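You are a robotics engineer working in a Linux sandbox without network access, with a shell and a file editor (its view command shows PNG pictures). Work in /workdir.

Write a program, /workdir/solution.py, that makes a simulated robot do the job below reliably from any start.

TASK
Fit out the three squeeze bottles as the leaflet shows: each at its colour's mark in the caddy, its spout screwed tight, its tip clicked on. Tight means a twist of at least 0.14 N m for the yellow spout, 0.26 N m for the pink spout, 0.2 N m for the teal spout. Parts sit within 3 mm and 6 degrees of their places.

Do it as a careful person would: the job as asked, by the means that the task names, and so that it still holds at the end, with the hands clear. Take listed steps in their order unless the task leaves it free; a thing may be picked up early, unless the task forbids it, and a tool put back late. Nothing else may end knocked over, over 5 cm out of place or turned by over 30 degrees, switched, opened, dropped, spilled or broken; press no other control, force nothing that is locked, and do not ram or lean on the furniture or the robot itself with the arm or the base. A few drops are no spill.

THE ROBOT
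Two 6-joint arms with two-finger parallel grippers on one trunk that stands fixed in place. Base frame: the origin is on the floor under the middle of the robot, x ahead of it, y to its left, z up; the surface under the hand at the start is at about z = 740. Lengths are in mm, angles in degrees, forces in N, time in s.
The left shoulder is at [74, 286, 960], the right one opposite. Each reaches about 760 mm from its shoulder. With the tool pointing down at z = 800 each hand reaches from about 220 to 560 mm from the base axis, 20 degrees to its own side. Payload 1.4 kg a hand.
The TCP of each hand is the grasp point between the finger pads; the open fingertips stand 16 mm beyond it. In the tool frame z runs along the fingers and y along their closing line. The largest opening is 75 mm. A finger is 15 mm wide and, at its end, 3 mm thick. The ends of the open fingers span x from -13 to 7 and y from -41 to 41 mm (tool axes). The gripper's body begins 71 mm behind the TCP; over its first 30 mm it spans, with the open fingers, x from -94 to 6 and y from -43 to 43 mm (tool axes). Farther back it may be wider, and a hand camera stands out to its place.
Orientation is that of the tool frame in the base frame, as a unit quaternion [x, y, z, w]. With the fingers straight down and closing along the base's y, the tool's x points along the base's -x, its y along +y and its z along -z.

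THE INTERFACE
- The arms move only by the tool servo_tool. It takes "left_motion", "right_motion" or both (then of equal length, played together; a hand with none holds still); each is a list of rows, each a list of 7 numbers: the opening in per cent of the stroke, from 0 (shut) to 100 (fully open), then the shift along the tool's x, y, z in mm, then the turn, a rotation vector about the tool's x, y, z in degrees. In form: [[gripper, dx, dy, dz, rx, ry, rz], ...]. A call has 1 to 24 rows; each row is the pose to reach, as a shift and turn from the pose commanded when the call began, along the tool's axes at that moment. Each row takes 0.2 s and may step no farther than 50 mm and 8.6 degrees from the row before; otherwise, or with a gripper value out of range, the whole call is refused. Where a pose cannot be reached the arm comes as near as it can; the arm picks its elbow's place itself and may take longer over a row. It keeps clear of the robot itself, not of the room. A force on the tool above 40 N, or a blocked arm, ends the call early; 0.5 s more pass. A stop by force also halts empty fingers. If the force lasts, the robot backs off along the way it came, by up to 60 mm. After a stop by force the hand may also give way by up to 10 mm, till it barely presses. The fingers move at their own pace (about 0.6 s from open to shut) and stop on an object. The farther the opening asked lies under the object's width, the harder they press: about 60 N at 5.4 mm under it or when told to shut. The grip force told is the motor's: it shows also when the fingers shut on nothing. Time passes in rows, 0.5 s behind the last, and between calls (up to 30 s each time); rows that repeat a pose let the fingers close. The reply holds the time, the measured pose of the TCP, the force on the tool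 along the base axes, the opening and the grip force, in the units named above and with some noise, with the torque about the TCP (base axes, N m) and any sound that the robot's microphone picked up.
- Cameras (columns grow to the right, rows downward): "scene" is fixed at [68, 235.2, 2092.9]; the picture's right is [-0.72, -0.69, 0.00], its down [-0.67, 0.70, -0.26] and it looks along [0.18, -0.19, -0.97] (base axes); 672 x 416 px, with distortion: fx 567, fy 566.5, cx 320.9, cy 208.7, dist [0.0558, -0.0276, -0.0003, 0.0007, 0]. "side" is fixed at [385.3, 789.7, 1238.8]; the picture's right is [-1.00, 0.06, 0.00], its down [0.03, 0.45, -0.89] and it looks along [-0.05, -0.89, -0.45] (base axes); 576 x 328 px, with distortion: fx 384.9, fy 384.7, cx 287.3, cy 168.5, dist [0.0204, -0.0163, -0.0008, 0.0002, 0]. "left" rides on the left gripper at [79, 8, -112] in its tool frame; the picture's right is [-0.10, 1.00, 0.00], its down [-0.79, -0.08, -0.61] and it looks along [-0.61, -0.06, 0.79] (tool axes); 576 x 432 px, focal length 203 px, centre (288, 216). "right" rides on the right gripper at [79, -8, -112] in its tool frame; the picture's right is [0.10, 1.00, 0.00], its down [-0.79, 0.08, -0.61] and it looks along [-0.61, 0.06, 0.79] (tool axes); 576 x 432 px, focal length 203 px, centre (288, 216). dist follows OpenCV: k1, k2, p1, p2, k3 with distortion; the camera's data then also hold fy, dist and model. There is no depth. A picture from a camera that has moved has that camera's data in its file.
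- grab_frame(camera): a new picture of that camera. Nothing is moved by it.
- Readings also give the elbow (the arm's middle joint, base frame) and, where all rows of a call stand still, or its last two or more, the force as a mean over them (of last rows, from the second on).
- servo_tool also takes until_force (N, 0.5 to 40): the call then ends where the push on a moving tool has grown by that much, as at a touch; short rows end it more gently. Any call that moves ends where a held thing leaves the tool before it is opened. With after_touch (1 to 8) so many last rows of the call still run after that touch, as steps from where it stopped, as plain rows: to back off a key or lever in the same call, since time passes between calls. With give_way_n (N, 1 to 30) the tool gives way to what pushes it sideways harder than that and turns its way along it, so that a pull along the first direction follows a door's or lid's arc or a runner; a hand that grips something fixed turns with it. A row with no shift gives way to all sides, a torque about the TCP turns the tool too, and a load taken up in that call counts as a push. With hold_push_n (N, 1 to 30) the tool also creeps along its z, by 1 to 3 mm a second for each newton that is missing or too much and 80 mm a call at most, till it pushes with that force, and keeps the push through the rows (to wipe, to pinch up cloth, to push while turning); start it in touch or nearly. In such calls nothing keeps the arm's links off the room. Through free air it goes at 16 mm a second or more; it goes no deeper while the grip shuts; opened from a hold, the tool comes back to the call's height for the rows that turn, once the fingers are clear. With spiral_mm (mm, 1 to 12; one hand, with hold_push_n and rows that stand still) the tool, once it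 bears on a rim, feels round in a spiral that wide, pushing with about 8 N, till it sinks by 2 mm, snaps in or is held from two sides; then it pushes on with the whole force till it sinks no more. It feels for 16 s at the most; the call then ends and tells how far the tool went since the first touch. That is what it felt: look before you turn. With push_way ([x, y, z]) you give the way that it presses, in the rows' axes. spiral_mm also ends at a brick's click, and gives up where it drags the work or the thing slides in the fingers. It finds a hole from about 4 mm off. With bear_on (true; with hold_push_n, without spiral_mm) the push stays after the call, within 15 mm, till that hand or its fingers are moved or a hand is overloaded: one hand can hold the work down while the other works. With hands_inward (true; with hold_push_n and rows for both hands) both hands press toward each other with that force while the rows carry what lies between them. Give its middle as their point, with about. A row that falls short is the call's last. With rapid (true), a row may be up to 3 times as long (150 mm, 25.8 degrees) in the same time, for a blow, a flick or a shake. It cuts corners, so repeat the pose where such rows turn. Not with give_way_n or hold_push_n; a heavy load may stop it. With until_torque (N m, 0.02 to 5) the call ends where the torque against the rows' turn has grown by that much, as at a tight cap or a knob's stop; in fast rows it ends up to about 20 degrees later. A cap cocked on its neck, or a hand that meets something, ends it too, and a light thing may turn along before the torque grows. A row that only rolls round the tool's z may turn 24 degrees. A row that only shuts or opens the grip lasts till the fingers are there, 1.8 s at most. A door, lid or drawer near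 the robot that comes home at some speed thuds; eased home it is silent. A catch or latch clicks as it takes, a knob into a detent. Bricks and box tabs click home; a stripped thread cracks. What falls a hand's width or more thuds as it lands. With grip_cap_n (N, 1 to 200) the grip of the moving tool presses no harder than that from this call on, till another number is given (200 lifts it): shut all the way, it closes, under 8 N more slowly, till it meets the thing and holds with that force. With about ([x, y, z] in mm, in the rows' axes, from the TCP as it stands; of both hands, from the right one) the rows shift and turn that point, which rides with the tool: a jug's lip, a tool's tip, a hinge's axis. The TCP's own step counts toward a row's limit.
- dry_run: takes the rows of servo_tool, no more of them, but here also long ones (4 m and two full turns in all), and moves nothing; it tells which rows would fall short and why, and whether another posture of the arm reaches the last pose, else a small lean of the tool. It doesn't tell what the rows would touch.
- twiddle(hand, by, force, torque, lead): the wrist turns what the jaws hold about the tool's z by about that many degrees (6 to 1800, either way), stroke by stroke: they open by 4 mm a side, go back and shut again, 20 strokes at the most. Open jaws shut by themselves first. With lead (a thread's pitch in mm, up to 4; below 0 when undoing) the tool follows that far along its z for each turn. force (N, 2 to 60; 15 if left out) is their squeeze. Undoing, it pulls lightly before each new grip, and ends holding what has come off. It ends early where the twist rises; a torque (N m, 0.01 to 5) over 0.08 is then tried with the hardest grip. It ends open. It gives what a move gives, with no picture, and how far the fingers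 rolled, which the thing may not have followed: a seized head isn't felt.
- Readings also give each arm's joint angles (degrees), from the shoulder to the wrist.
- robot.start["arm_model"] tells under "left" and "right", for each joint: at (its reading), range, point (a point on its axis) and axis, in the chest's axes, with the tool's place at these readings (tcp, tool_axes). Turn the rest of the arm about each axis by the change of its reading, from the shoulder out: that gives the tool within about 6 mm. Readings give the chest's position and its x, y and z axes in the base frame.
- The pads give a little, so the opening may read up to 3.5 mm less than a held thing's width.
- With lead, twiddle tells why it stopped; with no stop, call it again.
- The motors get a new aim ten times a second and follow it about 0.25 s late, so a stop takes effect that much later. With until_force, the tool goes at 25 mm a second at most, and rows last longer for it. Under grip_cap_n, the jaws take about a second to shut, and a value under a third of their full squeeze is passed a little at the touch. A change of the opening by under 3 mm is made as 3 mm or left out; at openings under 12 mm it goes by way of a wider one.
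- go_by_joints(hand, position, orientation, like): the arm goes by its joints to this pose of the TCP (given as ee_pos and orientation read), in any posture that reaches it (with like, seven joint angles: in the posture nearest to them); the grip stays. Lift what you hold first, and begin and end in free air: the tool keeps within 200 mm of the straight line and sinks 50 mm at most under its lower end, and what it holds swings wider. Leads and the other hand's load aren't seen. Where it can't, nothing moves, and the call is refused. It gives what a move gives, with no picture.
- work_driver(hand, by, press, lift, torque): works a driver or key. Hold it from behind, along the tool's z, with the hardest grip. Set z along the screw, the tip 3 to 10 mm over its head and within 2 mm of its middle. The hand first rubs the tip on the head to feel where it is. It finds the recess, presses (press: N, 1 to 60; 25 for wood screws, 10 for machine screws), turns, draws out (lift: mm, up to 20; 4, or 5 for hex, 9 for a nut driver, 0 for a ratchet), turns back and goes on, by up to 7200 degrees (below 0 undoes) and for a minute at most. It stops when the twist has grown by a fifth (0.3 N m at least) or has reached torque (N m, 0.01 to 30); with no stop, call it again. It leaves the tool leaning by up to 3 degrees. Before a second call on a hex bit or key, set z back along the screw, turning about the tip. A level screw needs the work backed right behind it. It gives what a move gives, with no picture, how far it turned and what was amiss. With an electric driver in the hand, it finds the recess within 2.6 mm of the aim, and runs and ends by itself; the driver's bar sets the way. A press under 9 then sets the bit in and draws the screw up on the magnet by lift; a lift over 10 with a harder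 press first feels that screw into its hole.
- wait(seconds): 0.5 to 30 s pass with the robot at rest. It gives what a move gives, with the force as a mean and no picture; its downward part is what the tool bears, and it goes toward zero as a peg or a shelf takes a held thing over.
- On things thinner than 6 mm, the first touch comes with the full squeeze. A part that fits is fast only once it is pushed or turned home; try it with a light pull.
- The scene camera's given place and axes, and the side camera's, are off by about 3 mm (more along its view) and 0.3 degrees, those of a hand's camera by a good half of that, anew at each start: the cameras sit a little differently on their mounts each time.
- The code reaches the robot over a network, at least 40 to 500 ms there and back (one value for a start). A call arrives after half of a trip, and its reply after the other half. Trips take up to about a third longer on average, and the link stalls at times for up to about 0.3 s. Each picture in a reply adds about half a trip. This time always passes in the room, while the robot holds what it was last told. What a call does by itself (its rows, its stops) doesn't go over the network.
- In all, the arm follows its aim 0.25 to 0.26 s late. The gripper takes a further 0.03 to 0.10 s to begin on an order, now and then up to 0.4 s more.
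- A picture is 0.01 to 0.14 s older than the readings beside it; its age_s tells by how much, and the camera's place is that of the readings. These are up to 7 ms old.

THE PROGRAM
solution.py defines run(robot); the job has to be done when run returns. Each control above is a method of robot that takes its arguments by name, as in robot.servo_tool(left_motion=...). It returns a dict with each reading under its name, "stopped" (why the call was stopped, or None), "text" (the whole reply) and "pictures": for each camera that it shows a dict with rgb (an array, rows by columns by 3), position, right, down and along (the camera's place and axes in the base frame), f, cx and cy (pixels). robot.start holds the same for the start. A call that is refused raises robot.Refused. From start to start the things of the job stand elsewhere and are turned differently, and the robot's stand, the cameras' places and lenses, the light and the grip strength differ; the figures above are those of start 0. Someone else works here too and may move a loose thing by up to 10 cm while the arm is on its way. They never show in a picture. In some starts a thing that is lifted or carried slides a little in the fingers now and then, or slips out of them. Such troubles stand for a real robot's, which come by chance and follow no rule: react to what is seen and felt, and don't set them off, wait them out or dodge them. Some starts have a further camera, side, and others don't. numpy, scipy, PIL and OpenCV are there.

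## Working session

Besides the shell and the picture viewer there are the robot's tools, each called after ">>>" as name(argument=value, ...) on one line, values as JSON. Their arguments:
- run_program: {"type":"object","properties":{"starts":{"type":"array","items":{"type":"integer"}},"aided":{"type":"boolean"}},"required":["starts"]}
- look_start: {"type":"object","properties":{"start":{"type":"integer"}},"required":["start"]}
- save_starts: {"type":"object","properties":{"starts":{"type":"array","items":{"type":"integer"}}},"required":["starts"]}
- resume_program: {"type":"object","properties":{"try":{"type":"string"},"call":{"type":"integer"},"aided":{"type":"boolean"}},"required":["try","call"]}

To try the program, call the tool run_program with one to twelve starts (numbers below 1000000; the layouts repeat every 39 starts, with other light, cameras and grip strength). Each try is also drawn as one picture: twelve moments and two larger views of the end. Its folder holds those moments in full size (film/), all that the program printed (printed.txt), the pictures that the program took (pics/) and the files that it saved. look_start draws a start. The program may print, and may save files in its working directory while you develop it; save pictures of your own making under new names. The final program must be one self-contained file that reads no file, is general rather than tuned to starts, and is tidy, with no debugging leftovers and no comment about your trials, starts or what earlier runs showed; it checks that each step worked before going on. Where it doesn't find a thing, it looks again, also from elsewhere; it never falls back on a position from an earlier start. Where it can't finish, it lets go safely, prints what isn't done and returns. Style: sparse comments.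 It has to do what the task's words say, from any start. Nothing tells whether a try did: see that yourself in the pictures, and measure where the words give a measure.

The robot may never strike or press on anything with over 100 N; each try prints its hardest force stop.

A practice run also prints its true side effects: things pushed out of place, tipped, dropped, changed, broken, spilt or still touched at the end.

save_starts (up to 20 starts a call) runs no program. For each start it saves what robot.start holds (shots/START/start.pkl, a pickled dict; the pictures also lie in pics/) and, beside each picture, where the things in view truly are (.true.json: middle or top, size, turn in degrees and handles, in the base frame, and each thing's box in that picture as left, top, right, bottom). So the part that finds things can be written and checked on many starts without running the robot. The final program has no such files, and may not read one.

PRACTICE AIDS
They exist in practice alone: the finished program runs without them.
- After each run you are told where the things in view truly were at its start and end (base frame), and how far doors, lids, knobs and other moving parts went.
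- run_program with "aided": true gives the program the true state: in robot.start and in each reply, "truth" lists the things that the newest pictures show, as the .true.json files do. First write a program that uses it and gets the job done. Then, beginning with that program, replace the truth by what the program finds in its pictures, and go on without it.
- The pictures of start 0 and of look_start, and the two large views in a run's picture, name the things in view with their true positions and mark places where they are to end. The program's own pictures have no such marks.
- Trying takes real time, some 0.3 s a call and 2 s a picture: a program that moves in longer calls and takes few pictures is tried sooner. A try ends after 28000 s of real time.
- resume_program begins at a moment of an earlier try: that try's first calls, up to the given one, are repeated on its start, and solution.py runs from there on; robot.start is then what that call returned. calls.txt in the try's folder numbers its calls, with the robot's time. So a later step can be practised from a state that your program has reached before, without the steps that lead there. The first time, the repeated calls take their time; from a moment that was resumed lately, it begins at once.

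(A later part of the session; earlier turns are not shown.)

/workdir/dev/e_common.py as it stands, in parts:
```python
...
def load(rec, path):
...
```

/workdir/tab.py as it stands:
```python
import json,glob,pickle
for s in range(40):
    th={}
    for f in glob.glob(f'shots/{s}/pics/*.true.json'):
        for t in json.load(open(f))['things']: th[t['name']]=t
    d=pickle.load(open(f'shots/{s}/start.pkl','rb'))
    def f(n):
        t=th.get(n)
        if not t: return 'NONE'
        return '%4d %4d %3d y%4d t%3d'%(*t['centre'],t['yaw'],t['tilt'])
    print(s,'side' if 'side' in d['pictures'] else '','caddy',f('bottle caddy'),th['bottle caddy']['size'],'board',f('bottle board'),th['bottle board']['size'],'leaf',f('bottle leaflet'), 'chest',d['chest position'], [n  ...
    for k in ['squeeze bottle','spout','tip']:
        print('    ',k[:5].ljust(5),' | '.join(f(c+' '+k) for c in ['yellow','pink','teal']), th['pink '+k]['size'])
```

```bash
cd /workdir/dev/src; cat g_survey.py h_plan.py i_handle.py; cd ..; cat build.py debug.py e_common.py
```

```text
# ---------------------------------------------------------------- looking round

# The left hand's lookouts as x, y, z, heading and lean; the right hand's are their mirror images.
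LOOKOUTS = [(270, 110, 975, -10, -5), (290, 340, 985, 15, 0), (400, 340, 965, 5, 15), (400, 230, 955, -50, 10),
            (385, 110, 960, -5, 20)]
FURTHER_LOOKOUTS = [(320, 200, 950, -90, 0), (330, 380, 950, 70, 0), (440, 160, 960, 30, 20), (250, 260, 940, 0, -10),
                    (400, 30, 975, -45, 30)]


def look_round(world, lookouts):
    shots = []
    for arm in sorted(world.arms.values(), key=lambda arm: abs(arm.tool()[1, 3])):
        side = SIDE[arm.hand]
        if arm.held:
            continue
        world.other(arm).park()
        for x, y, z, heading, lean in lookouts:
            a = arm.solve(pose(attitude(heading * side, lean), [x, y * side, z]))
            if leeway(a) > 1 and world.gap(arm, a) > 20 and arm.route(arm.joints, a):
                arm.travel(a)
                shots.append(world.snap(arm))
    return shots


def first_survey(world):
    shots = [world.snap(arm) for arm in world.arms.values()] + look_round(world, LOOKOUTS)
    world.find_board(shots)
    for shot in shots + shots:
        world.locate(shot)
    world.find_leaflet(shots)
    world.find_caddy(shots)
    for shot in shots + shots:
        world.locate(shot, reach=8)
    world.level_caddy()
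    for shot in shots:
        world.locate(shot, reach=4)
    sure = world.read_marks(shots)
    for shot in shots:
        world.note_solids(shot)
    find_parts(world, shots)
    return shots, sure


# ---------------------------------------------------------------- planning grasps

# For each shape: where on its axis it is gripped, how far that lies beyond the TCP, the squeeze,
# and how far from upright it may be let go.
GRIP_HEIGHT = {BOTTLE: 66.0, SPOUT: 8.5, TIP: 11.5}
GRIP_DEPTHS = {BOTTLE: (4.0,), SPOUT: (9.0, 12.0), TIP: (9.0, 11.0, 13.0)}
SQUEEZE = {BOTTLE: 25.0, SPOUT: 30.0, TIP: 30.0}
RELEASE_TILTS = {BOTTLE: (0,), SPOUT: (0, 8, 16, 24), TIP: (0, 5, 10)}
ROOM, APPROACH = 4.0, 32.0


class Grasp:
    """A way to hold a part: lean is the tool's lean when the part is upright."""

    def __init__(self, arm, shape, lean, depth, height=None):
        self.arm, self.shape, self.lean, self.depth = arm, shape, lean, depth
        self.height = GRIP_HEIGHT[shape] if height is None else height
        self.point = np.array([1.0, 0, depth])
        self.on_part = pose(attitude(0, lean), UP * self.height) @ pose(np.eye(3), -self.point)
        self.width = 2 * shape.radius_at(self.height)

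    def tool(self, T, spin):
        return T @ pose(rz(rad(spin)), [0, 0, 0]) @ self.on_part


def backed(T, mm):
    return shifted(T, -mm * T[:3, 2])


def best_tool(world, grasp, part, T, spins, clear, way=None, but=(), spare=4.0):
    """The best tool pose for a grasp on a part at T, as (cost, pose), or None.

    The fingers stand clear by so many millimetres a side; way is the shift from which the part is brought."""
    arm, options = grasp.arm, []
    for spin in spins:
        tool = grasp.tool(T, spin)
        a = arm.solve(tool)
        if leeway(a) > spare:
            options.append((10 / leeway(a) + abs(a[5]) / 3 + abs(a[4]) / 3, a, tool))
    best, opening = None, grasp.width + 2 * clear
    for cost, a, tool in sorted(options, key=lambda o: o[0]):
        if best and cost >= best[0]:
            break
        gap = world.gap(arm, a, but=(part, *but), opening=opening)
        if gap < ROOM:
            continue
        others = [arm.solve(W) for W in (backed(tool, APPROACH), shifted(tool, UP * 25 if way is None else way))]
        if min(map(leeway, others)) > 1.5 and all(world.gap(arm, q, but=(part, *but), opening=opening) > ROOM for q in others):
            wider = world.gap(arm, a, but=(part, *but), opening=opening + 12)
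            cost += 2 / gap + (wider < ROOM) * 0.6
            if not best or cost < best[0]:
                best = cost, tool
    return best


def upright(T):
    return angle(T[:3, 2], UP) < 15


def spins_for(T):
    return range(0, 360, 15) if angle(T[:3, 2], UP) % 165 < 15 else (0, 180, -12, 12, 168, 192)


def laid(world, shape, spot, axis):
    """The pose of a part that is set down with its middle over the spot."""
    T = pose(frame(axis), np.r_[spot, 0] - axis * shape.length / 2)
    return shifted(T, UP * (world.floor(np.r_[spot, 0][None])[0] - apply(T, shape.cloud)[:, 2].min()))


def free_spots(world, part, radius):
    """Level places with so much room around them, each with the room that it has."""
    spots = grid(np.arange(230, 620, 15), np.arange(-450, 451, 15), [0])
    spots[:, 2] = world.floor(spots)
    edge = np.abs(box_distance(spots * [1, 1, 0], world.places['board'] * [[1], [1], [0], [1]] + np.diag([0, 0, 1, 0]),
                               BOARD_HALF + [0, 0, 500]))
    on_table = local(world.places['board'], spots)[:, 1] * np.sign(world.places['board'][0, 1]) > -BOARD_HALF[1] - 15
    spots = spots[(edge > radius + 6) & on_table]
    room = np.full(len(spots), 90.0)
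    for other in world.parts.values():
        if other is not part and other.T is not None:
            room = np.minimum(room, norm(spots[:, None, :2] - apply(other.T, other.shape.cloud[::3])[:, :2], axis=2).min(1))
    room = np.minimum(room, box_distance(spots + UP * 10, world.places['caddy'], CADDY_HALF))
    room = np.minimum(room, box_distance(spots, world.places['leaflet'] @ SHEET, SHEET_HALF))
    keep = room > radius + 14
    return spots[keep, :2], room[keep] - radius


class Planner:
    """Finds the next move that brings a part nearer to its place: straight there, or to where it can be gripped anew."""

    def __init__(self, world, part, goal, way, leans, but=(), hands=tuple(SIDE)):
        self.world, self.part, self.shape = world, part, part.shape
        self.finals, self.direct_from = [], {}
        for hand in hands:
            found = 0
            for lean in leans:
                for depth in GRIP_DEPTHS[self.shape][:2]:
                    grasp = Grasp(world.arms[hand], self.shape, lean, depth)
                    place = best_tool(world, grasp, part, goal, range(0, 360, 15), 3, way, but, spare=7.0)
                    if place:
                        self.finals.append((place[0] + abs(lean) / 15, grasp, place[1]))
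                        found += 1
                if found >= 4:
                    break
        self.finals.sort(key=lambda f: f[0])

    def pick(self, grasp, T):
        return best_tool(self.world, grasp, self.part, T, spins_for(T), 5)

    def direct(self, T):
        best = None
        for cost, grasp, place in self.finals if upright(T) else ():
            pick = (not best or cost < best[0]) and self.pick(grasp, T)
            if pick and (not best or cost + pick[0] < best[0]):
                best = cost + pick[0], grasp, pick[1], place
        return best

    def spots(self, T, radius, count):
        """Free spots, the handy ones first and no two close together."""
        spots, room = free_spots(self.world, self.part, radius)
        hands = [min(SIDE, key=lambda hand: norm(arm_base(hand) - T[:3, 3])), self.finals[0][1].arm.hand]
        cost = norm(spots - T[:2, 3], axis=1) / 250 + 25 / room
        for hand in hands:
            cost += ((norm(spots - arm_base(hand)[:2], axis=1) - 330) / 130) ** 2
        chosen = []
        for spot in spots[np.argsort(cost)]:
            if len(chosen) < count and all(norm(spot - other) > 40 for other in chosen):
                chosen.append(spot)
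        return chosen

    def picks(self, T):
        tilt = angle(T[:3, 2], UP)
        leans = {round(sign * tilt + lean) for sign in (1, -1) for lean in np.arange(-48, 61, 4 if tilt > 15 else 12)}
        found = []
        for arm in self.world.arms.values():
            for lean in leans:
                for depth in GRIP_DEPTHS[self.shape]:
                    grasp = Grasp(arm, self.shape, (lean + 180) % 360 - 180, depth)
                    pick = self.pick(grasp, T)
                    if pick:
                        found.append((pick[0] + depth / 8, grasp, pick[1]))
        return sorted(found, key=lambda f: f[0])

    def standing_move(self, T, picks):
        """A move that leaves the part upright where it can be taken to its place."""
        best, tried = None, 0
        picks = [pick for pick in picks if -75 < pick[1].lean < 85]
        for spot in self.spots(T, self.shape.radius, 14) if picks else ():
            key = tuple(spot)
            if key not in self.direct_from:
                self.direct_from[key] = self.direct(laid(self.world, self.shape, spot, UP))
            if not self.direct_from[key]:
                continue
            for tilt in RELEASE_TILTS[self.shape]:
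                for cost, grasp, pick in picks:
                    cost += self.direct_from[key][0] / 2 + tilt / 12
                    lean = grasp.lean - np.sign(grasp.lean) * tilt
                    if (best and cost + 0.8 >= best[0]) or not -50 < lean < 72:
                        continue
                    for place in self.places(grasp, spot, np.sign(grasp.lean) * tilt):
                        if not best or cost + place[0] < best[0]:
                            best = cost + place[0], grasp, pick, place[1]
            tried += bool(best)
            if tried == 3:
                break
        return best

    def places(self, grasp, spot, tilt):
        radial = np.degrees(np.arctan2(*(spot - arm_base(grasp.arm.hand)[:2])[::-1]))
        for heading in radial + np.array([0, -30, 30, -65, 65, -100, 100]):
            T = laid(self.world, self.shape, spot, direction(tilt, heading))
            place = best_tool(self.world, grasp, self.part, T, [0 if tilt > 0 else 180] if tilt else [heading], 4)
            if place:
                yield place

    def lying_move(self, T, picks):
        """A move that leaves the part lying where it can be stood up."""
        for spot in self.spots(T, np.hypot(self.shape.length / 2, self.shape.radius), 10):
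            for arm, sign in itertools.product(sorted(self.world.arms.values(), key=lambda a: norm(arm_base(a.hand)[:2] - spot)), (1,)):
                radial = np.degrees(np.arctan2(*(spot - arm_base(arm.hand)[:2])[::-1]))
                for heading in radial + np.array([180, 135, -135, 90, -90, 45, -45, 0]):
                    S = laid(self.world, self.shape, spot, direction(90, heading))
                    moves = []
                    for cost, grasp, pick in picks[:40]:
                        place = best_tool(self.world, grasp, self.part, S, (0, 180), 4)
                        if place:
                            moves.append((cost + place[0], grasp, pick, place[1]))
                    if moves and self.standing_move(S, self.picks(S)):
                        return min(moves, key=lambda m: m[0])
        return None

    def next_move(self):
        """Gives whether the move is the last, the grasp, and the tool's poses at its start and end."""
        if not self.finals:
            raise Trouble(f'no hand reaches the place of the {self.part}')
        T = self.part.T
        move = self.direct(T)
        if move:
            return (True, *move[1:])
        picks = self.picks(T)
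        move = self.standing_move(T, picks) or self.lying_move(T, picks)
        if not move:
            raise Trouble(f'no way to take the {self.part}')
        return (False, *move[1:])


# ---------------------------------------------------------------- taking and setting down

def go(world, arm, T):
    """Brings a hand to a pose; the other one makes way if it must."""
    a, other = arm.solve(T), world.other(arm)
    if leeway(a) < 0:
        raise Trouble(f'the {arm.hand} hand does not reach')
    if not other.held and (norm(other.tool()[:3, 3] - T[:3, 3]) < 380 or not arm.route(arm.joints, a)):
        other.park()
    arm.travel(a)


def look_at_loose(world, arm, part, reaches=(7, 4, 2.5, 1.5, 1.5)):
    """Measures a loose part from close by; gives the motion by which it was off."""
    shot, old = world.look(arm), part.T
    T, share = fit_part(part, old, [shot], world.resting(part, old, 5, world.rest_tilt(part, old)), reaches, 0.1)
    note('loose', part, share, T[:3, 3] - old[:3, 3], angle(T[:3, 2], old[:3, 2]))
    if share < 0.15:
        part.T = None
        raise Trouble(f'the {part} is not where it was')
    part.T = T
    return T @ inv(old)


def look_at_held(world, arm, shot, mm=1.5, degrees=2.0):
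    """Measures how the part sits in the fingers; gives the share of its outline that was found."""
    part, tool, expected = arm.held, shot.T @ inv(arm.camera), arm.grasp
    grip = UP * GRIP_HEIGHT[part.shape]

    def prior(T):
        G = inv(tool) @ T
        return np.r_[(apply(G, grip) - apply(expected, grip)) / [mm, 0.4, mm],
                     (G[:3, 2] - expected[:3, 2]) / rad([degrees, 0.7, degrees])]

    T, share = fit_part(part, tool @ expected, [shot], prior, (6, 4, 2.5, 1.5, 1.5), 0.05)
    G = inv(tool) @ T
    note('held', part, share, apply(G, grip) - apply(expected, grip), np.degrees(G[:3, 2] - expected[:3, 2]))
    arm.grasp, part.T = G, arm.tool() @ G
    return share


def take(world, part, grasp, tool):
    arm = grasp.arm
    roomy = [clear for clear in (5, 8, 11)
             if clear == 5 or world.gap(arm, arm.solve(tool), (part,), grasp.width + 2 * clear) > ROOM]
    arm.opening = min(grasp.width + 2 * roomy[-1], 75)
    go(world, arm, backed(tool, APPROACH))
    tool = look_at_loose(world, arm, part) @ tool
    arm.line(backed(tool, 14), 8)
    tool = look_at_loose(world, arm, part, (3, 2, 1.5)) @ tool
    arm.settle(backed(tool, 14), 1.5, grasp.point, tool[:3, 2], 0.3, tries=2)
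    arm.line(tool, 5)
    miss = arm.settle(tool, 0.9, grasp.point, tries=4)
    before = inv(arm.tool()) @ part.T
    width = arm.grip(0, grip_cap_n=SQUEEZE[part.shape])
    note('gripped', part, miss, width, arm.reading('gripper_force'))
    if not grasp.width - 5 < width < grasp.width + 3:
        arm.grip(grasp.width + 10)
        arm.line(backed(arm.tool(), APPROACH))
        part.T = None
        raise Trouble(f'the grip missed the {part}')
    axis = unit(before[:3, 2] * [1, 0, 1])
    point = apply(before, UP * grasp.height) * [1, 0, 1]
    arm.held, arm.grasp = part, pose(rot(cross(before[:3, 2], axis)) @ before[:3, :3], point - grasp.height * axis)
    arm.line(shifted(arm.tool(), UP * 25), 8)
    look_at_held(world, arm, world.look(arm))


def let_go(world, arm, clear=4.0):
    part = arm.held
    arm.grip(min(max(arm.width, 2 * part.shape.radius_at(GRIP_HEIGHT[part.shape])) + 2 * clear, 75))
    arm.held = None
    return part


def set_down(world, grasp, tool):
    arm, part = grasp.arm, grasp.arm.held
    planned = tool @ inv(grasp.on_part)
    tool = shifted(tool, (apply(planned, UP * part.shape.length / 2) - apply(tool @ arm.grasp, UP * part.shape.length / 2)))
    P = apply(tool @ arm.grasp, part.shape.cloud)
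    tool = shifted(tool, -UP * (P[:, 2] - world.floor(P)).min())
    go(world, arm, shifted(tool, UP * 22))
    look_at_held(world, arm, world.look(arm))
    P = apply(tool @ arm.grasp, part.shape.cloud)
    tool = shifted(tool, -UP * (P[:, 2] - world.floor(P)).min())
    arm.line(tool, 5)
    miss = arm.settle(tool, 0.8, grasp.point, UP, 1.0, tries=3)
    note('down', part, miss, apply(arm.tool() @ arm.grasp, part.shape.cloud)[:, 2].min(), part.tilt)
    let_go(world, arm)
    rest = min(part.shape.rests, key=lambda t: abs(t - part.tilt))
    part.T = laid(world, part.shape, part.middle[:2], direction(rest, np.degrees(np.arctan2(part.axis[1], part.axis[0]))))
    arm.line(backed(arm.tool(), APPROACH), 6)
    look_at_loose(world, arm, part, (10, 6, 4, 2.5, 1.5))
import glob,sys
def source(upto='z'):
    return ''.join(open(f).read() for f in sorted(glob.glob('/workdir/dev/src/*.py')) if f.split('/')[-1][0]<=upto)
if __name__=='__main__':
    s=source()+''.join('\n\n'+open('/workdir/dev/'+f).read() for f in sys.argv[1:])
    open('/workdir/solution.py','w').write(s); compile(s,'solution.py','exec'); print(len(s.splitlines()),'lines')
import pickle, time, traceback
np.set_printoptions(precision=2, suppress=True, linewidth=170)


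class Recorder:
    def __init__(s, robot):
        s.robot, s.start, s.Refused, s.log, s.truth = robot, robot.start, robot.Refused, [], {}
        s.keep('start', {}, robot.start)

    def keep(s, name, k, r):
        for t in r.get('truth', []):
            s.truth[t['name']] = t
        r = dict(r)
        if 'pictures' in r:
            r['pictures'] = {c: dict(p, rgb=cv2.imencode('.png', p['rgb'])[1]) for c, p in r['pictures'].items() if c in SIDE}
        s.log.append((name, k, r))

    def __getattr__(s, name):
        def call(**k):
            try:
                r = getattr(s.robot, name)(**k)
            except s.Refused as e:
                s.log.append((name, k, str(e)))
                raise
            s.keep(name, k, r)
            return r
        return call

    def save(s):
        pickle.dump(s.log, open('log.pkl', 'wb'))


def true_frame(w, rec):
    """Takes the program's frame to the true one, by the board."""
    b = rec.truth['bottle board']; B = w.places['board']
    T = pose(rz(rad(b['yaw'])), b['centre'])
    if T[:3, 0] @ B[:3, 0] < 0: T = T @ pose(rz(np.pi), [0, 0, 0])
    return T @ inv(B)


def compare(w, rec, parts=None):
    G = true_frame(w, rec); out = []
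    for p in parts or w.parts.values():
        t = rec.truth.get(str(p).replace('bottle', 'squeeze bottle'))
        if p.T is None or t is None: out.append(f'{p}: {"NOT FOUND" if p.T is None else "no truth"}'); continue
        out.append('%s: %.2f %s t%d/%d' % (p, getattr(p, 'score', 0), (apply(G, p.middle) - t['centre']).round(1), round(p.tilt), t['tilt']))
    if not parts:
        t = rec.truth['bottle caddy']; C = G @ w.places['caddy']
        out.append('caddy %s yaw %.1f t%.0f/%d' % ((C[:3, 3] - t['centre']).round(1), (np.degrees(np.arctan2(C[1, 0], C[0, 0])) - t['yaw'] + 180) % 360 - 180, angle(C[:3, 2], UP), t['tilt']))
    return ' | '.join(out)


NOTES = []


def note(*a):
    NOTES.append(' '.join('%.2f' % x if isinstance(x, float) else str(np.round(x, 1)) if isinstance(x, np.ndarray) else str(x) for x in a))


def save_notes():
    open('notes.txt', 'w').write('\n'.join(NOTES) + '\n')
def hole(w, c): return w.places['caddy'] @ pose(np.eye(3), [HOLES[c], 0, CADDY_HALF[2] - HOLE_DEPTH])
def tr(rec, p):
    t = rec.truth.get(str(p).replace('bottle', 'squeeze bottle')); return 'true %s y%d t%d' % (t['centre'], t['yaw'], t['tilt'])
def bring(w, rec, p, goal, way, but, leans=(0, 10, -10, 20, 30, 40, 50), hands=tuple(SIDE)):
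    for k in range(5):
        last, g, A, B = Planner(w, p, goal, way, leans, but, hands).next_move()
        note('move', last, g.arm.hand, g.lean, g.depth, A[:3, 3], B[:3, 3], 'call', len(rec.log))
        take(w, p, g, A)
        if last: return g, B
        set_down(w, g, B); note(tr(rec, p))
def tool_for(arm, goal, B):
    """Tool pose near B that puts the held part at goal."""
    T = B @ arm.grasp; R = rot(cross(T[:3, 2], goal[:3, 2]))
    return pose(R @ T[:3, :3], goal[:3, 3]) @ inv(arm.grasp)
def state(w, arm, tag=''):
    r = w.reply; h = arm.hand
    note(tag, 'tool', arm.tool()[:3, 3], 'F', np.array(r.get(h + '_mean force', r[h + '_wrist_force'])), 'M', r[h + '_ft_torque'], 'w', arm.width, r['stopped'], [v for k, v in r.items() if 'sound' in k or 'hear' in k])
SHAPES = {s.name: s for s in (BOTTLE, SPOUT, TIP)}
def dump(w, rec, tag, **extra):
    d = dict(errors=w.errors, spread=w.spread, places=w.places, extra=extra, truth=rec.truth,
             parts={(c, s.name): {k: v for k, v in p.__dict__.items() if k != 'shape'} for (c, s), p in w.parts.items()},
             arms={h: {k: ((v.colour, v.shape.name) if k == 'held' and v else v) for k, v in a.__dict__.items() if k not in ('rig', 'error')} for h, a in w.arms.items()})
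    pickle.dump(d, open(tag + '.pkl', 'wb')); note('DUMP', tag, 'call', len(rec.log) - 1)
def load(rec, path):
    d = pickle.load(open('/workdir/runs/' + path + '.pkl', 'rb')); w = World.__new__(World)
    w.robot, w.reply, w.errors, w.spread, w.places = rec, rec.start, d['errors'], d['spread'], d['places']
    rec.truth = {**d['truth'], **rec.truth}
    w.parts, w.arms = {}, {}
    for (c, s), v in d['parts'].items():
        p = w.parts[c, SHAPES[s]] = Part(c, SHAPES[s]); p.__dict__.update(v)
    for h, v in d['arms'].items():
        a = w.arms[h] = Arm.__new__(Arm); a.__dict__.update(v); a.rig, a.error = w, w.errors[w.SLOT[h]]
        if a.held: a.held = w.parts[a.held[0], SHAPES[a.held[1]]]
    return w, d['extra']
def rest_of(r): return {k: v for k, v in r.items() if not k.startswith(('left_', 'right_', 'chest', 'time', 'text', 'truth', 'pictures'))}
def roll(w, arm, deg, step=12, rest=2, **o):
    n = int(np.ceil(abs(deg) / step))
    rows = [[arm.opening / .75, 0, 0, 0, 0, 0, deg * (i + 1) / n] for i in range(n)]
    r = w.call('servo_tool', **{arm.hand + '_motion': rows + rows[-1:] * rest}, **o); arm.aim = None
    return r
def short(r): return {k[-22:]: v for k, v in rest_of(r).items() if v and 'allow' not in k}
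def teller(w, rec, arm, *parts):
    def tell(tag):
        r = w.reply; h = arm.hand
        head = (tag, short(r), 't%.0f' % r['time_s'], 'J6 %.0f' % np.degrees(arm.joints[5]), arm.tool()[:3, 3], 'F', np.array(r.get(h + '_mean force', r[h + '_wrist_force'])), 'M', r[h + '_ft_torque'], 'w', arm.width, r[h + '_gripper_force'])
        w.look(arm); note(*head, *[tr(rec, p)[4:] for p in parts], 'C', rec.truth['bottle caddy']['centre'][:2], rec.truth['bottle caddy']['yaw'])
    return tell
def jaw(w, arm, opening, **o):
    arm.opening = opening; return w.call('servo_tool', **{arm.hand + '_motion': [[opening / .75] + [0] * 6] * 2}, **o)
def about(T, S, deg):
    """Tool pose turned clockwise about the axis of S."""
    return S @ pose(rz(-rad(deg)), [0, 0, 0]) @ inv(S) @ T
def stroke(w, arm, S, deg, push, point, T=None, lead=.7, M=np.zeros(3)):
    T = arm.tool() if T is None else T
    if arm.aim is None: arm.regain()
    path = [arm.solve(about(T, S, d)) for d in np.linspace(0, deg, int(abs(deg) / 7) + 2)]
    F = -UP * push
    aims = [path[0] + arm.strain(path[0], point, F * k, M * k) for k in (.3, .6, 1, 1)]
    for a, b in zip(path, path[1:]): aims.append(b + arm.strain(b, point, F, M) + lead * FRICTION * np.clip((b - a) / rad(.3), -1, 1))
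    arm.send([fk(arm.hand, a) for a in aims + aims[-1:] * 2])
def relax(arm):
    arm.send([fk(arm.hand, arm.joints + (ik(arm.hand, arm.aim) - arm.joints) * k) for k in (.5, .2, 0)]); arm.last_way[:] = 0
```

```bash
cd /workdir/dev; cat e3.py; echo -----; cat e2.py; echo ----; cat replay.py t20.py t21.py; echo ----; cat t26.py; cat lv.py pm.py
```

```text
def run(robot):
    rec = Recorder(robot)
    try:
        w = World(rec); first_survey(w); arm = w.arms['right']; arm.opening = 20
        for L in (0, -25, -32, -38, -45, -55, -65, 55, 62, 0):
            best = []
            for h in range(0, 360, 15):
                T = pose(attitude(h, L), [430, -300, 0]); P = apply(T, hand_points('right', 20)); T[2, 3] = TABLE - P[:, 2].min()
                a = arm.solve(T)
                if leeway(a) > 8 and w.gap(arm, a, ('floor',)) > 15 and (w.floor(apply(T, hand_points('right', 20))) == TABLE).all(): best.append((leeway(a) + 20 * np.sin(rad(h)), T))
            if not best: note(L, 'none'); continue
            T = max(best, key=lambda b: b[0])[1]
            go(w, arm, shifted(T, UP * 20)); w.look(arm); arm.line(shifted(T, UP * 3), 4); arm.settle(shifted(T, UP * 3), 1, tries=2)
            a = arm.joints; out = []
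            for f in (2, 4):
                arm.send([fk('right', a + arm.strain(a, [0, 0, 0], -UP * f * k) + np.sign(arm.strain(a, [0, 0, 0], -UP)) * FRICTION * k) for k in (.3, .6, 1, 1, 1)]); w.look(arm)
                Q = apply(arm.tool(), hand_points('right', 20)); i = Q[:, 2].argmin()
                out += ['low', Q[i, 2] - TABLE, hand_points('right', 20)[i], 'tip', Q[hand_points('right', 20)[:, 2] > 10, 2].min() - TABLE, 'F', arm.reading('wrist_force')[2], arm.reading('ft_torque')]
            note(L, *out); arm.line(shifted(T, UP * 20))
    except Exception:
        note(traceback.format_exc()[-600:])
    finally:
        rec.save(); save_notes()
-----
def run(robot):
    rec = Recorder(robot)
    try:
        w = World(rec); first_survey(w); note(compare(w, rec))
        c = min(HOLES, key=lambda c: min(norm(hole(w, c)[:2, 3] - arm_base(h)[:2]) for h in SIDE))
        b, s, t = (w.parts[c, k] for k in (BOTTLE, SPOUT, TIP))
        g, B = bring(w, rec, b, hole(w, c), UP * 45, []); arm = g.arm
        go(w, arm, shifted(tool_for(arm, hole(w, c), B), UP * 45))
        for up in (45, 35):
            look_at_held(w, arm, w.look(arm)); T = shifted(tool_for(arm, hole(w, c), B), UP * 35)
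            note('settle', arm.settle(T, 0.6, arm.grasp[:3, 3], UP, 0.3))
        for up in (20, 8, 0):
            arm.line(shifted(tool_for(arm, hole(w, c), B), UP * up), 4, learn=up > 10); state(w, arm, 'in %d' % up)
        let_go(w, arm); arm.line(backed(arm.tool(), 60), 8); w.look(arm); note(tr(rec, b))
        b.T = hole(w, c); dump(w, rec, 'bottle', c=c)
        goal = shifted(b.T, UP * 91)
        g, B = bring(w, rec, s, goal, UP * 28, [b]); arm = g.arm
        go(w, arm, shifted(tool_for(arm, goal, B), UP * 28))
        for k in range(2):
            shot = w.look(arm); look_at_held(w, arm, shot); old = b.T
            b.T, share = fit_part(b, old, [shot], lambda T: np.r_[(T[:3, 3] - old[:3, 3]) / [2, 2, .3], T[:2, 2] / .01], doubt=.1); note('bottle', share, b.T[:3, 3] - old[:3, 3])
            goal = b.T @ pose(np.eye(3), UP * 91)
            note('settle', arm.settle(shifted(tool_for(arm, goal, B), UP * 18), 0.5, arm.grasp[:3, 3], UP, 0.3))
        w.look(arm); note(tr(rec, s), tr(rec, b)); dump(w, rec, 'over', c=c, B=B, goal=goal, hand=arm.hand)
        for up in (13, 9, 5, 0, -5):
            arm.line(shifted(tool_for(arm, goal, B), UP * up), 3, learn=False); state(w, arm, 'on %d' % up); w.look(arm); note(tr(rec, s), tr(rec, b))
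        dump(w, rec, 'on', c=c, B=B, goal=goal, hand=arm.hand)
        for k in range(4):
            r = w.call('twiddle', hand=arm.hand, by=180, force=20, lead=3); arm.aim = None; note(rest_of(r), r['time_s']); state(w, arm); w.look(arm); note(tr(rec, s), tr(rec, b))
    except Exception:
        note(traceback.format_exc()[-600:])
    finally:
        rec.save(); save_notes()
----
import build,pickle,sys,time;exec(build.source());exec(open('/workdir/dev/debug.py').read())
class Done(BaseException): pass
class Replay:
    class Refused(Exception): pass
    def __init__(s,run):
        s.L=pickle.load(open(f'/workdir/runs/{run}/log.pkl','rb'));s.i=0;s.truth={};s.start=s.next('start')
    def next(s,name):
        if s.i>=len(s.L): raise Done
        n,k,r=s.L[s.i];s.i+=1
        if n!=name: print('diverged at',s.i,n,name);raise Done
        if isinstance(r,str): raise s.Refused(r)
        r=dict(r)
        for t in r.get('truth',[]): s.truth[t['name']]=t
        if 'pictures' in r: r['pictures']={c:dict(p,rgb=cv2.imdecode(p['rgb'],1)) for c,p in r['pictures'].items()}
        return r
    def __getattr__(s,name): return lambda **k:s.next(name)
def rd(r,h): return pose(Rotation.from_quat(r[h+'_orientation']).as_matrix(),r[h+'_ee_pos'])
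def row(x): return pose(rot(rad(x[4:7])),x[1:4])
from replay import *
def feed(run,count=12):
    """World with the first pictures of a log, whatever moves lay between."""
    R=Replay(run);w=World(R);shots=[]
    while R.i<len(R.L) and len(shots)<count:
        n,k,_=R.L[R.i]
        if n=='grab_frame': shots.append(w.snap(w.arms[k['camera']]))
        else: w.reply=R.next(n)
    for n,k,r in R.L:
        if n=='grab_frame' :
            for t in r.get('truth',[]): R.truth.setdefault(t['name'],t)
    return R,w,shots
def surveyed(run,count=12):
    R,w,shots=feed(run,count)
    import replay
    w.snap=lambda arm:None;it=iter(shots[:2]);w.snap=lambda arm:next(it);replay.look_round=lambda w,l:shots[2:]
    t0=time.time();_,sure=first_survey(w);del w.snap
    return R,w,shots,sure,time.time()-t0
if __name__=='__main__':
  for run in sys.argv[1:]:
    R,w,shots,sure,t=surveyed(run);print(run,sure,round(t),compare(w,R).replace('yellow ','y').replace('pink ','p').replace('teal ','t'))
from t20 import *
def hole(w,c): return w.places['caddy']@pose(np.eye(3),[HOLES[c],0,CADDY_HALF[2]-HOLE_DEPTH])
def desc(T): 
    R=T[:3,:3];return '%s l%d'%(T[:3,3].round().astype(int),angle(-R[:,2],UP)*np.sign(-R[2,0]))
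for run in sys.argv[1:]:
    R,w,shots,sure,t=surveyed(run);print(run)
    for (c,sh),p in w.parts.items():
        if p.T is None: continue
        goal=hole(w,c)@pose(np.eye(3),UP*{BOTTLE:0,SPOUT:91,TIP:121}[sh]);t0=time.time()
        try:
            pl=Planner(w,p,goal,goal[:3,2]*{BOTTLE:45,SPOUT:28,TIP:25}[sh],(0,10,-10,20,30,40,50),but=[q for q in w.parts.values() if q.colour==c and q.fitted])
            out=''
            for k in range(4):
                last,g,A,B=pl.next_move();out+=f' [{g.arm.hand[0]} {g.lean} {desc(A)} > {desc(B)}]'
                N=B@inv(g.on_part);p.T=N
                if last: break
                ax=N[:3,2];p.T=laid(w,sh,p.middle[:2],UP if p.tilt<35 else ax)
            p.fitted=True
        except Trouble as e: out=str(e)
        print(' ',str(p)[:1],sh.name[0],'%.1fs'%(time.time()-t0),out)
----
from t25 import *
T=w.arms['left']
for l in (0,8,15,25):
  for z in (858,900,930):
    out=[]
    for g in (0,30,60,90):
        rs=[r for r in range(150,700,5) if leeway(T.solve(pose(attitude(0,l)@rz(rad(g)),[60+r,300,z])@pose(np.eye(3),[0,0,-10])))>4]
        out.append((rs[0],rs[-1]))
    print(l,z,out)
def mid(x,y,yaw):
    setup(x,y,yaw,(x+50,0));b,s=w.parts['pink',BOTTLE],w.parts['pink',SPOUT];p=b.T[:3,3];out=(-1,'')
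    for hand in SIDE:
        H,T=w.arms[hand],w.other(w.arms[hand]);holds=[]
        for h in (yaw+90,yaw-90):
            for L,z in((-62,813),(-70,825)):
                A=tool(p,h,L,z,10);a=H.solve(A)
                if leeway(a)>5 and leeway(H.solve(backed(A,45)))>3:
                    g=min(w.gap(H,a,(b,),52),w.gap(H,H.solve(backed(A,45)),(b,),52))
                    if g>4: holds.append((g,h,L,a))
        for g0,h,L,a in holds:
          for l in (0,12,25):
            for g in h+np.array([-120,-105,-90,-75,75,90,105,120]):
                sc=lambda v:min(v,2*g0,16)-l/4
                if sc(99)<=out[0]: continue
                qs=[T.solve(tool(p,g+k,l,858,10)) for k in(-15,15)]
                if min(map(leeway,qs))<4: continue
                v=min(w.gap(T,q,(b,s),40,beside=(a,42))+5 for q in qs)
                if sc(v)>out[0]: out=(sc(v),hand[0])
    return out
print('yaw        ',' '.join('%3d'%a for a in range(0,180,10)))
for x in (330,370,410,450):
    for y in (0,50,100,150):
        print(x,'%3d    '%y,' '.join('%2d%s'%o if o[0]>0 else '  .' for o in (mid(x,y,a) for a in range(0,180,10))),flush=True)
from replay import *
run,a,b=sys.argv[1],int(sys.argv[2]),int(sys.argv[3])
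L=Replay(run).L;aim={h:rd(L[0][2],h) for h in SIDE};last=L[0][2]
for i,(n,k,r) in enumerate(L):
    if isinstance(r,str): print(i,n,'REFUSED',r);continue
    if n=='go_by_joints': aim[k['hand']]=pose(Rotation.from_quat(k['orientation']).as_matrix(),k['position'])
    h=k.get('hand') or k.get('camera') or [x[:-7] for x in k if x.endswith('_motion')][:1];h=h[0] if isinstance(h,list) and h else h
    if n=='servo_tool': aim[h]=aim[h]@row(k[h+'_motion'][-1])
    if a<=i<=b:
        if n=='grab_frame' or not h: print(i,n,h);continue
        c,m,m0=ik(h,aim[h]),ik(h,rd(r,h)),ik(h,rd(last,h));F=np.array(r.get(h+'_mean force',r[h+'_wrist_force']))
        print(i,n[:5],h[0],len(k.get(h+'_motion',[])),np.array(r[h+'_ee_pos']),'mv',np.degrees(m-m0).round(1),'lag',None if c is None else np.degrees(c-m).round(1),'F',F.round(),'Mz',r[h+'_ft_torque'][2],'w',r[h+'_gripper_width'],r['stopped'] or '',{x:v for x,v in r.items() if not x.startswith(('left_','right_','chest','time','text','stopped','truth','pictures','right joints','left joints'))} or '')
    if 'left_ee_pos' in r: last=r
import sys,cv2,glob,numpy as np
run=sys.argv[1];fs=sorted(glob.glob(f'/workdir/runs/{run}/pics/*.png'))
sel=[fs[int(i)] for i in sys.argv[2].split(',')] if len(sys.argv)>2 else fs[-6:]
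crop=len(sys.argv)>3
ims=[]
for f in sel:
    im=cv2.imread(f);im=cv2.resize(im[110:270,184:392],(416,320),interpolation=cv2.INTER_CUBIC) if crop else cv2.resize(im,(576,432))[:320,40:536]
    im=im.copy();cv2.putText(im,f.split('/')[-1][:-4],(3,14),0,.5,(0,255,0));ims.append(im)
while len(ims)%3: ims.append(0*ims[0])
cv2.imwrite('/workdir/v1.png',np.vstack([np.hstack(ims[i:i+3]) for i in range(0,len(ims),3)]))
```

```bash
cd /workdir; python tab.py | cut -c1-260 | head -60
```

```text
0 side caddy  400  -40 767 y -90 t  0 [200.0, 72.0, 36.0] board  365  -40 744 y -90 t  0 [560.0, 200.0, 9.0] leaf  666  -72 873 y-105 t  0 chest [0.2, -0.0, 960.1] []
     squee  454  122 801 y-151 t  0 |  406  293 761 y 179 t 90 |  318  195 801 y -54 t  0 [43.0, 43.0, 105.0]
     spout  427 -355 752 y-172 t118 |  291 -210 765 y -63 t 90 |  431 -196 765 y  67 t 90 [32.0, 32.0, 42.0]
     tip    343  -88 755 y  38 t 90 |  267   32 755 y  21 t 90 |  287  -63 755 y  59 t 90 [13.0, 13.0, 19.0]
1 side caddy  511   56 767 y  70 t  0 [200.0, 72.0, 36.0] board  415   60 744 y -90 t  0 [560.0, 200.0, 9.0] leaf  737   55 873 y -87 t  0 chest [-0.0, -0.1, 960.0] []
     squee  474  229 801 y-117 t  0 |  572  355 762 y -84 t 90 |  353  293 801 y-141 t  0 [43.0, 43.0, 105.0]
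     spout  460 -190 765 y -14 t 90 |  336 -163 765 y  12 t 90 |  448 -119 765 y  11 t 90 [32.0, 32.0, 42.0]
     tip    420  -18 755 y  12 t 90 |  420  148 755 y -22 t 90 |  305   98 746 y-175 t 88 [13.0, 13.0, 19.0]
2 side caddy  500   60 767 y -90 t  0 [200.0, 72.0, 36.0] board  465   60 744 y -90 t  0 [560.0, 200.0, 9.0] leaf NONE chest [0.2, -0.1, 960.0] []
     squee  456  230 801 y-117 t  0 |  543  309 801 y 134 t  0 |  302  309 761 y  91 t 90 [43.0, 43.0, 105.0]
     spout  458 -187 765 y-141 t 90 |  401 -108 765 y 103 t 90 |  549 -115 765 y 108 t 90 [32.0, 32.0, 42.0]
     tip    405  -10 758 y -90 t  0 |  405  184 755 y  32 t 90 |  421   45 755 y -58 t 90 [13.0, 13.0, 19.0]
3 side caddy  520   58 767 y 127 t  0 [200.0, 72.0, 36.0] board  465   60 744 y -90 t  0 [560.0, 200.0, 9.0] leaf NONE chest [0.1, -0.1, 959.9] []
     squee  542  209 801 y  84 t  0 |  619  317 784 y -18 t 57 |  452  226 801 y  85 t  0 [43.0, 43.0, 105.0]
     spout  487 -194 765 y -30 t 90 |  347 -191 752 y  52 t118 |  530 -105 765 y  -3 t 90 [32.0, 32.0, 42.0]
     tip    336   15 746 y-137 t 88 |  401  159 755 y  -6 t 90 |  357  114 750 y-153 t127 [13.0, 13.0, 19.0]
4 side caddy  443  -59 767 y  99 t  0 [200.0, 72.0, 36.0] board  364 -100 744 y -91 t  0 [560.0, 200.0, 9.0] leaf  663  -62 873 y -78 t  0 chest [0.0, 0.1, 960.0] []
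     squee  413  108 801 y-112 t  0 |  441  170 801 y-180 t  0 |  347  238 761 y  -2 t 90 [43.0, 43.0, 105.0]
     spout  440 -374 765 y  59 t 90 |  243 -321 752 y   5 t118 |  453 -258 765 y  33 t 90 [32.0, 32.0, 42.0]
     tip    350 -150 755 y  21 t 88 |  254  -26 746 y   3 t 90 |  313 -122 755 y -66 t 90 [13.0, 13.0, 19.0]
5 side caddy  451  -12 767 y -86 t  0 [200.0, 72.0, 36.0] board  415  -40 744 y -90 t  0 [560.0, 200.0, 9.0] leaf NONE chest [0.2, -0.0, 959.9] []
     squee  390  134 801 y  45 t  0 |  433  297 761 y 180 t 90 |  321  304 761 y-178 t 90 [43.0, 43.0, 105.0]
     spout  427 -284 765 y 114 t 90 |  319 -200 765 y   7 t 90 |  435 -198 765 y  35 t 90 [32.0, 32.0, 42.0]
     tip    324 -110 755 y 101 t 88 |  304   10 746 y  59 t 90 |  372  -70 755 y  -5 t 90 [13.0, 13.0, 19.0]
6 side caddy  457  125 767 y 116 t  0 [200.0, 72.0, 36.0] board  363  103 744 y -91 t  0 [560.0, 200.0, 9.0] leaf  684   57 873 y -80 t  0 chest [0.1, -0.2, 960.1] []
     squee  410  267 801 y -91 t  0 |  385  336 801 y-144 t  0 |  310  287 801 y  87 t  0 [43.0, 43.0, 105.0]
     spout  345 -228 752 y  43 t118 |  282  -57 765 y-147 t 90 |  347  -13 765 y 149 t 90 [32.0, 32.0, 42.0]
     tip    287   49 755 y-168 t 90 |  244  219 746 y 179 t 90 |  318   65 755 y -28 t 90 [13.0, 13.0, 19.0]
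7 side caddy  390   85 767 y -95 t  0 [200.0, 72.0, 36.0] board  356   88 744 y -95 t  0 [560.0, 200.0, 9.0] leaf NONE chest [0.0, -0.1, 960.1] []
     squee  437  242 801 y 164 t  0 |  474  341 801 y  69 t  0 |  290  303 801 y -15 t  0 [43.0, 43.0, 105.0]
     spout  319 -194 756 y 141 t 90 |  256  -97 765 y  39 t 90 |  441  -58 765 y  20 t 90 [32.0, 32.0, 42.0]
     tip    306   58 755 y  75 t 90 |  248  151 749 y-154 t180 |  270  126 755 y  31 t 90 [13.0, 13.0, 19.0]
8 side caddy  468  -70 767 y -76 t  0 [200.0, 72.0, 36.0] board  415  -40 744 y -90 t  0 [560.0, 200.0, 9.0] leaf NONE chest [-0.0, 0.0, 959.9] []
     squee  485  142 801 y-114 t  0 |  576  237 778 y 120 t 67 |  409  202 801 y  34 t  0 [43.0, 43.0, 105.0]
     spout  501 -308 765 y 144 t 90 |  353 -231 765 y  16 t 90 |  468 -226 765 y 119 t 90 [32.0, 32.0, 42.0]
     tip    355 -110 758 y -90 t  0 |  386   18 755 y-167 t 90 |  325  -68 755 y -88 t 90 [13.0, 13.0, 19.0]
9 side caddy  488   43 767 y -89 t  0 [200.0, 72.0, 36.0] board  453   42 744 y -89 t  0 [560.0, 200.0, 9.0] leaf  723  150 873 y -85 t  0 chest [0.1, 0.1, 960.0] []
     squee  540  223 801 y  55 t  0 |  489  320 801 y  81 t  0 |  379  261 801 y 104 t  0 [43.0, 43.0, 105.0]
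     spout  454 -208 765 y  58 t 90 |  399 -159 765 y   1 t 90 |  469 -109 765 y -64 t 90 [32.0, 32.0, 42.0]
     tip    359  -20 755 y   5 t 90 |  385  152 755 y  46 t 90 |  386   19 755 y  58 t 90 [13.0, 13.0, 19.0]
10 side caddy  435   40 767 y  -3 t  0 [200.0, 72.0, 36.0] board  365   10 744 y -90 t  0 [560.0, 200.0, 9.0] leaf  685  -52 873 y -86 t  0 chest [-0.1, -0.0, 960.0] []
     squee  404  159 801 y 151 t  0 |  419  264 801 y -41 t  0 |  344  253 801 y-149 t  0 [43.0, 43.0, 105.0]
     spout  372 -233 765 y 165 t 90 |  289 -150 765 y  12 t 90 |  445  -96 765 y -83 t 90 [32.0, 32.0, 42.0]
     tip    249   -6 746 y 157 t 88 |  299   92 755 y  30 t 90 |  304   61 755 y   8 t 90 [13.0, 13.0, 19.0]
11 side caddy  400  -40 767 y -90 t  0 [200.0, 72.0, 36.0] board  365  -40 744 y -90 t  0 [560.0, 200.0, 9.0] leaf  681   15 873 y-101 t  0 chest [0.0, 0.2, 960.0] []
     squee  370  104 801 y -89 t  0 |  397  175 801 y  79 t  0 |  305  195 801 y 127 t  0 [43.0, 43.0, 105.0]
     spout  354 -351 752 y-123 t118 |  316 -265 765 y -16 t 90 |  468 -216 756 y 119 t 90 [32.0, 32.0, 42.0]
     tip    274 -105 755 y -73 t 88 |  306   86 755 y  36 t 88 |  309   -4 755 y -40 t 90 [13.0, 13.0, 19.0]
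12 side caddy  500  -40 767 y -90 t  0 [200.0, 72.0, 36.0] board  465  -40 744 y -90 t  0 [560.0, 200.0, 9.0] leaf NONE chest [0.2, 0.0, 959.9] []
     squee  535  123 801 y  78 t  0 |  505  298 761 y 179 t 90 |  301  147 761 y  93 t 90 [43.0, 43.0, 105.0]
     spout  507 -353 752 y 116 t118 |  387 -274 765 y  94 t 90 |  543 -219 765 y  34 t 90 [32.0, 32.0, 42.0]
     tip    433  -78 755 y  64 t 90 |  374  -24 755 y  36 t 90 |  375  -57 755 y  94 t 90 [13.0, 13.0, 19.0]
13 side caddy  408  -10 767 y -72 t  0 [200.0, 72.0, 36.0] board  360   -7 744 y -88 t  0 [560.0, 200.0, 9.0] leaf  669   28 873 y-110 t  0 chest [-0.1, 0.1, 960.0] []
     squee  510  139 761 y -90 t 90 |  336  192 801 y 120 t  0 |  265  180 801 y  99 t  0 [43.0, 43.0, 105.0]
     spout  359 -354 752 y  92 t118 |  310 -222 765 y  93 t 90 |  393 -194 765 y 122 t 90 [32.0, 32.0, 42.0]
     tip    311  -78 755 y -55 t 90 |  291   85 755 y 137 t 90 |  267  -25 755 y -64 t 90 [13.0, 13.0, 19.0]
14 side caddy  439   70 767 y -88 t  0 [200.0, 72.0, 36.0] board  404   69 744 y -88 t  0 [560.0, 200.0, 9.0] leaf  722  -46 873 y -80 t  0 chest [-0.0, -0.0, 960.2] []
     squee  425  227 801 y-143 t  0 |  386  401 761 y-178 t 90 |  326  280 801 y 171 t  0 [43.0, 43.0, 105.0]
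     spout  430 -242 752 y -92 t118 |  337  -95 765 y -65 t 90 |  515  -77 755 y -73 t 92 [32.0, 32.0, 42.0]
     tip    368   31 755 y -18 t 88 |  348  115 755 y  23 t 90 |  316   63 755 y  84 t 90 [13.0, 13.0, 19.0]Exception ignored on flushing sys.stdout:
BrokenPipeError: [Errno 32] Broken pipe
```

View /workdir/start0/pics/000_side.png

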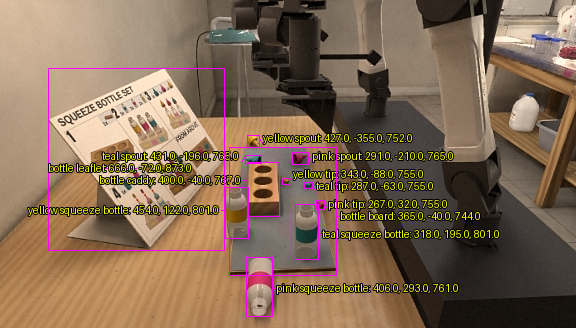

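```bash
cd /workdir; cat tab.py | head -30; python - <<'E'
import json,glob
for s in range(39):
    d={}
    for f in glob.glob(f'/workdir/shots/{s}/pics/*.true.json'):
        j=json.load(open(f))
        for t in (j if isinstance(j,list) else j.get('things',j.get('truth',[]))): d[t['name']]=t
    c,b=d['bottle caddy'],d['bottle board']
    print(s,'C',[round(x) for x in c['centre']],round(c['yaw']),'t',round(c['tilt']),'B',[round(x) for x in b['centre'][:2]],round(b['yaw']),end=' || ' if s%2==0 else '\n')
E
```

```text
import json,glob,pickle
for s in range(40):
    th={}
    for f in glob.glob(f'shots/{s}/pics/*.true.json'):
        for t in json.load(open(f))['things']: th[t['name']]=t
    d=pickle.load(open(f'shots/{s}/start.pkl','rb'))
    def f(n):
        t=th.get(n)
        if not t: return 'NONE'
        return '%4d %4d %3d y%4d t%3d'%(*t['centre'],t['yaw'],t['tilt'])
    print(s,'side' if 'side' in d['pictures'] else '','caddy',f('bottle caddy'),th['bottle caddy']['size'],'board',f('bottle board'),th['bottle board']['size'],'leaf',f('bottle leaflet'), 'chest',d['chest position'], [n for n in th if not any(k in n for k in ['bottle','spout','tip'])])
    for k in ['squeeze bottle','spout','tip']:
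        print('    ',k[:5].ljust(5),' | '.join(f(c+' '+k) for c in ['yellow','pink','teal']), th['pink '+k]['size'])
0 C [400, -40, 767] -90 t 0 B [365, -40] -90 || 1 C [511, 56, 767] 70 t 0 B [415, 60] -90
2 C [500, 60, 767] -90 t 0 B [465, 60] -90 || 3 C [520, 58, 767] 127 t 0 B [465, 60] -90
4 C [443, -59, 767] 99 t 0 B [364, -100] -91 || 5 C [451, -12, 767] -86 t 0 B [415, -40] -90
6 C [457, 125, 767] 116 t 0 B [363, 103] -91 || 7 C [390, 85, 767] -95 t 0 B [356, 88] -95
8 C [468, -70, 767] -76 t 0 B [415, -40] -90 || 9 C [488, 43, 767] -89 t 0 B [453, 42] -89
10 C [435, 40, 767] -3 t 0 B [365, 10] -90 || 11 C [400, -40, 767] -90 t 0 B [365, -40] -90
12 C [500, -40, 767] -90 t 0 B [465, -40] -90 || 13 C [408, -10, 767] -72 t 0 B [360, -7] -88
14 C [439, 70, 767] -88 t 0 B [404, 69] -88 || 15 C [422, 51, 767] -89 t 0 B [365, 60] -90
16 C [473, -15, 767] 132 t 0 B [416, 6] -92 || 17 C [397, 112, 767] -89 t 0 B [362, 111] -89
18 C [500, -40, 767] -90 t 0 B [465, -40] -90 || 19 C [450, 60, 767] -90 t 0 B [415, 60] -90
20 C [450, -40, 767] -90 t 0 B [415, -40] -90 || 21 C [474, -92, 767] -80 t 0 B [408, -72] -91
22 C [397, 53, 767] -90 t 0 B [362, 54] -90 || 23 C [450, 60, 767] -90 t 0 B [415, 60] -90
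24 C [476, 18, 767] 71 t 0 B [415, 60] -90 || 25 C [432, 5, 767] -5 t 0 B [363, -51] -91
26 C [491, -27, 767] -4 t 0 B [458, -37] -92 || 27 C [401, 62, 767] -91 t 0 B [366, 62] -91
28 C [400, -90, 767] -90 t 0 B [365, -90] -90 || 29 C [485, 14, 767] 62 t 0 B [417, 8] -91
30 C [490, -45, 767] -88 t 0 B [455, -46] -88 || 31 C [473, 151, 766] 108 t 7 B [365, 110] -90
32 C [395, 13, 767] -92 t 0 B [360, 15] -92 || 33 C [473, 158, 767] 96 t 0 B [421, 114] -90
34 C [621, -92, 766] -94 t 12 B [513, -96] -92 || 35 C [450, 10, 767] -90 t 0 B [415, 10] -90
36 C [498, -4, 767] -176 t 0 B [465, -40] -90 || 37 C [523, 44, 766] 99 t 9 B [414, 36] -91
38 C [485, 33, 767] 87 t 0 B [415, 10] -90 || 
```

```bash
cd /workdir/dev; cat t25.py | head -40; ls ../runs | tr '\n' ' '
```

```text
from replay import *
import json
R,w=Replay('009_start7'),None
w=World(R)
def setup(x,y,yaw,board=(400,0)):
    w.places.update(board=pose(rz(rad(-90)),[*board,744.5]),caddy=pose(rz(rad(yaw)),[x,y,767]),leaflet=None)
    for c in HOLES:
        w.parts[c,BOTTLE].T=w.places['caddy']@pose(np.eye(3),[HOLES[c],0,-10]);w.parts[c,SPOUT].T=shifted(w.parts[c,BOTTLE].T,UP*92)
def tool(p,h,L,z,d,x=1): return pose(attitude(h,L),[p[0],p[1],z])@pose(np.eye(3),[-x,0,-d])
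def best(c,leans=(0,15,30,45)):
    b,s=w.parts[c,BOTTLE],w.parts[c,SPOUT];p=b.T[:3,3];out=(-1,)
    for hand in SIDE:
        H,T=w.arms[hand],w.other(w.arms[hand]);holds=[]
        for h in range(0,360,10):
            for L,z in((-60,812),(-66,817),(-72,828)):
                A=tool(p,h,L,z,10);a=H.solve(A)
                if leeway(a)>5 and leeway(H.solve(backed(A,45)))>2:
                    g=min(w.gap(H,a,(b,),52),w.gap(H,H.solve(backed(A,45)),(b,),52))
                    if g>2: holds.append((g,h,L,a))
        holds.sort(key=lambda x:-x[0])
        for l in leans:
            for g in range(0,360,15):
                qs=[T.solve(tool(p,g+k,l,858,10)) for k in(-15,0,15)]
                if min(map(leeway,qs))<4: continue
                for g0,h,L,a in holds[:8]:
                    sc=lambda v:min(v,2*g0,16)-l/8
                    if sc(99)<=out[0]: continue
                    v=min(w.gap(T,q,(b,s),40,beside=(a,42))+5 for q in qs)
                    if sc(v)>out[0]: out=(sc(v),hand[0],h,L,round(g0),g,l,round(v))
    return out
if __name__=='__main__':
  for k in range(39):
    th={t['name']:t for f in glob.glob(f'/workdir/shots/{k}/pics/*.true.json') for t in (lambda j:j['things'] if isinstance(j,dict) else j)(json.load(open(f)))} if (glob:=__import__('glob')) else 0
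    t=th['bottle caddy'];setup(*t['centre'][:2],t['yaw'],th['bottle board']['centre'][:2])
    print(k,t['centre'][:2],t['yaw'],t['tilt'],[ (round(o[0]),*o[1:]) for o in map(best,HOLES)],flush=True)
003_start0 004_start0 004_start39 005_start22 005_start28 005_start35 005_start7 006_start0 007_start15 007_start26 007_start3 007_start31 007_start34 007_start7 008_start11 008_start13 009_start0 009_start13 009_start7 010_start7 011_start7 012_start7 013_start7 014_start7 015_start7 016_start7 017_start7 018_start17 018_start33 
```

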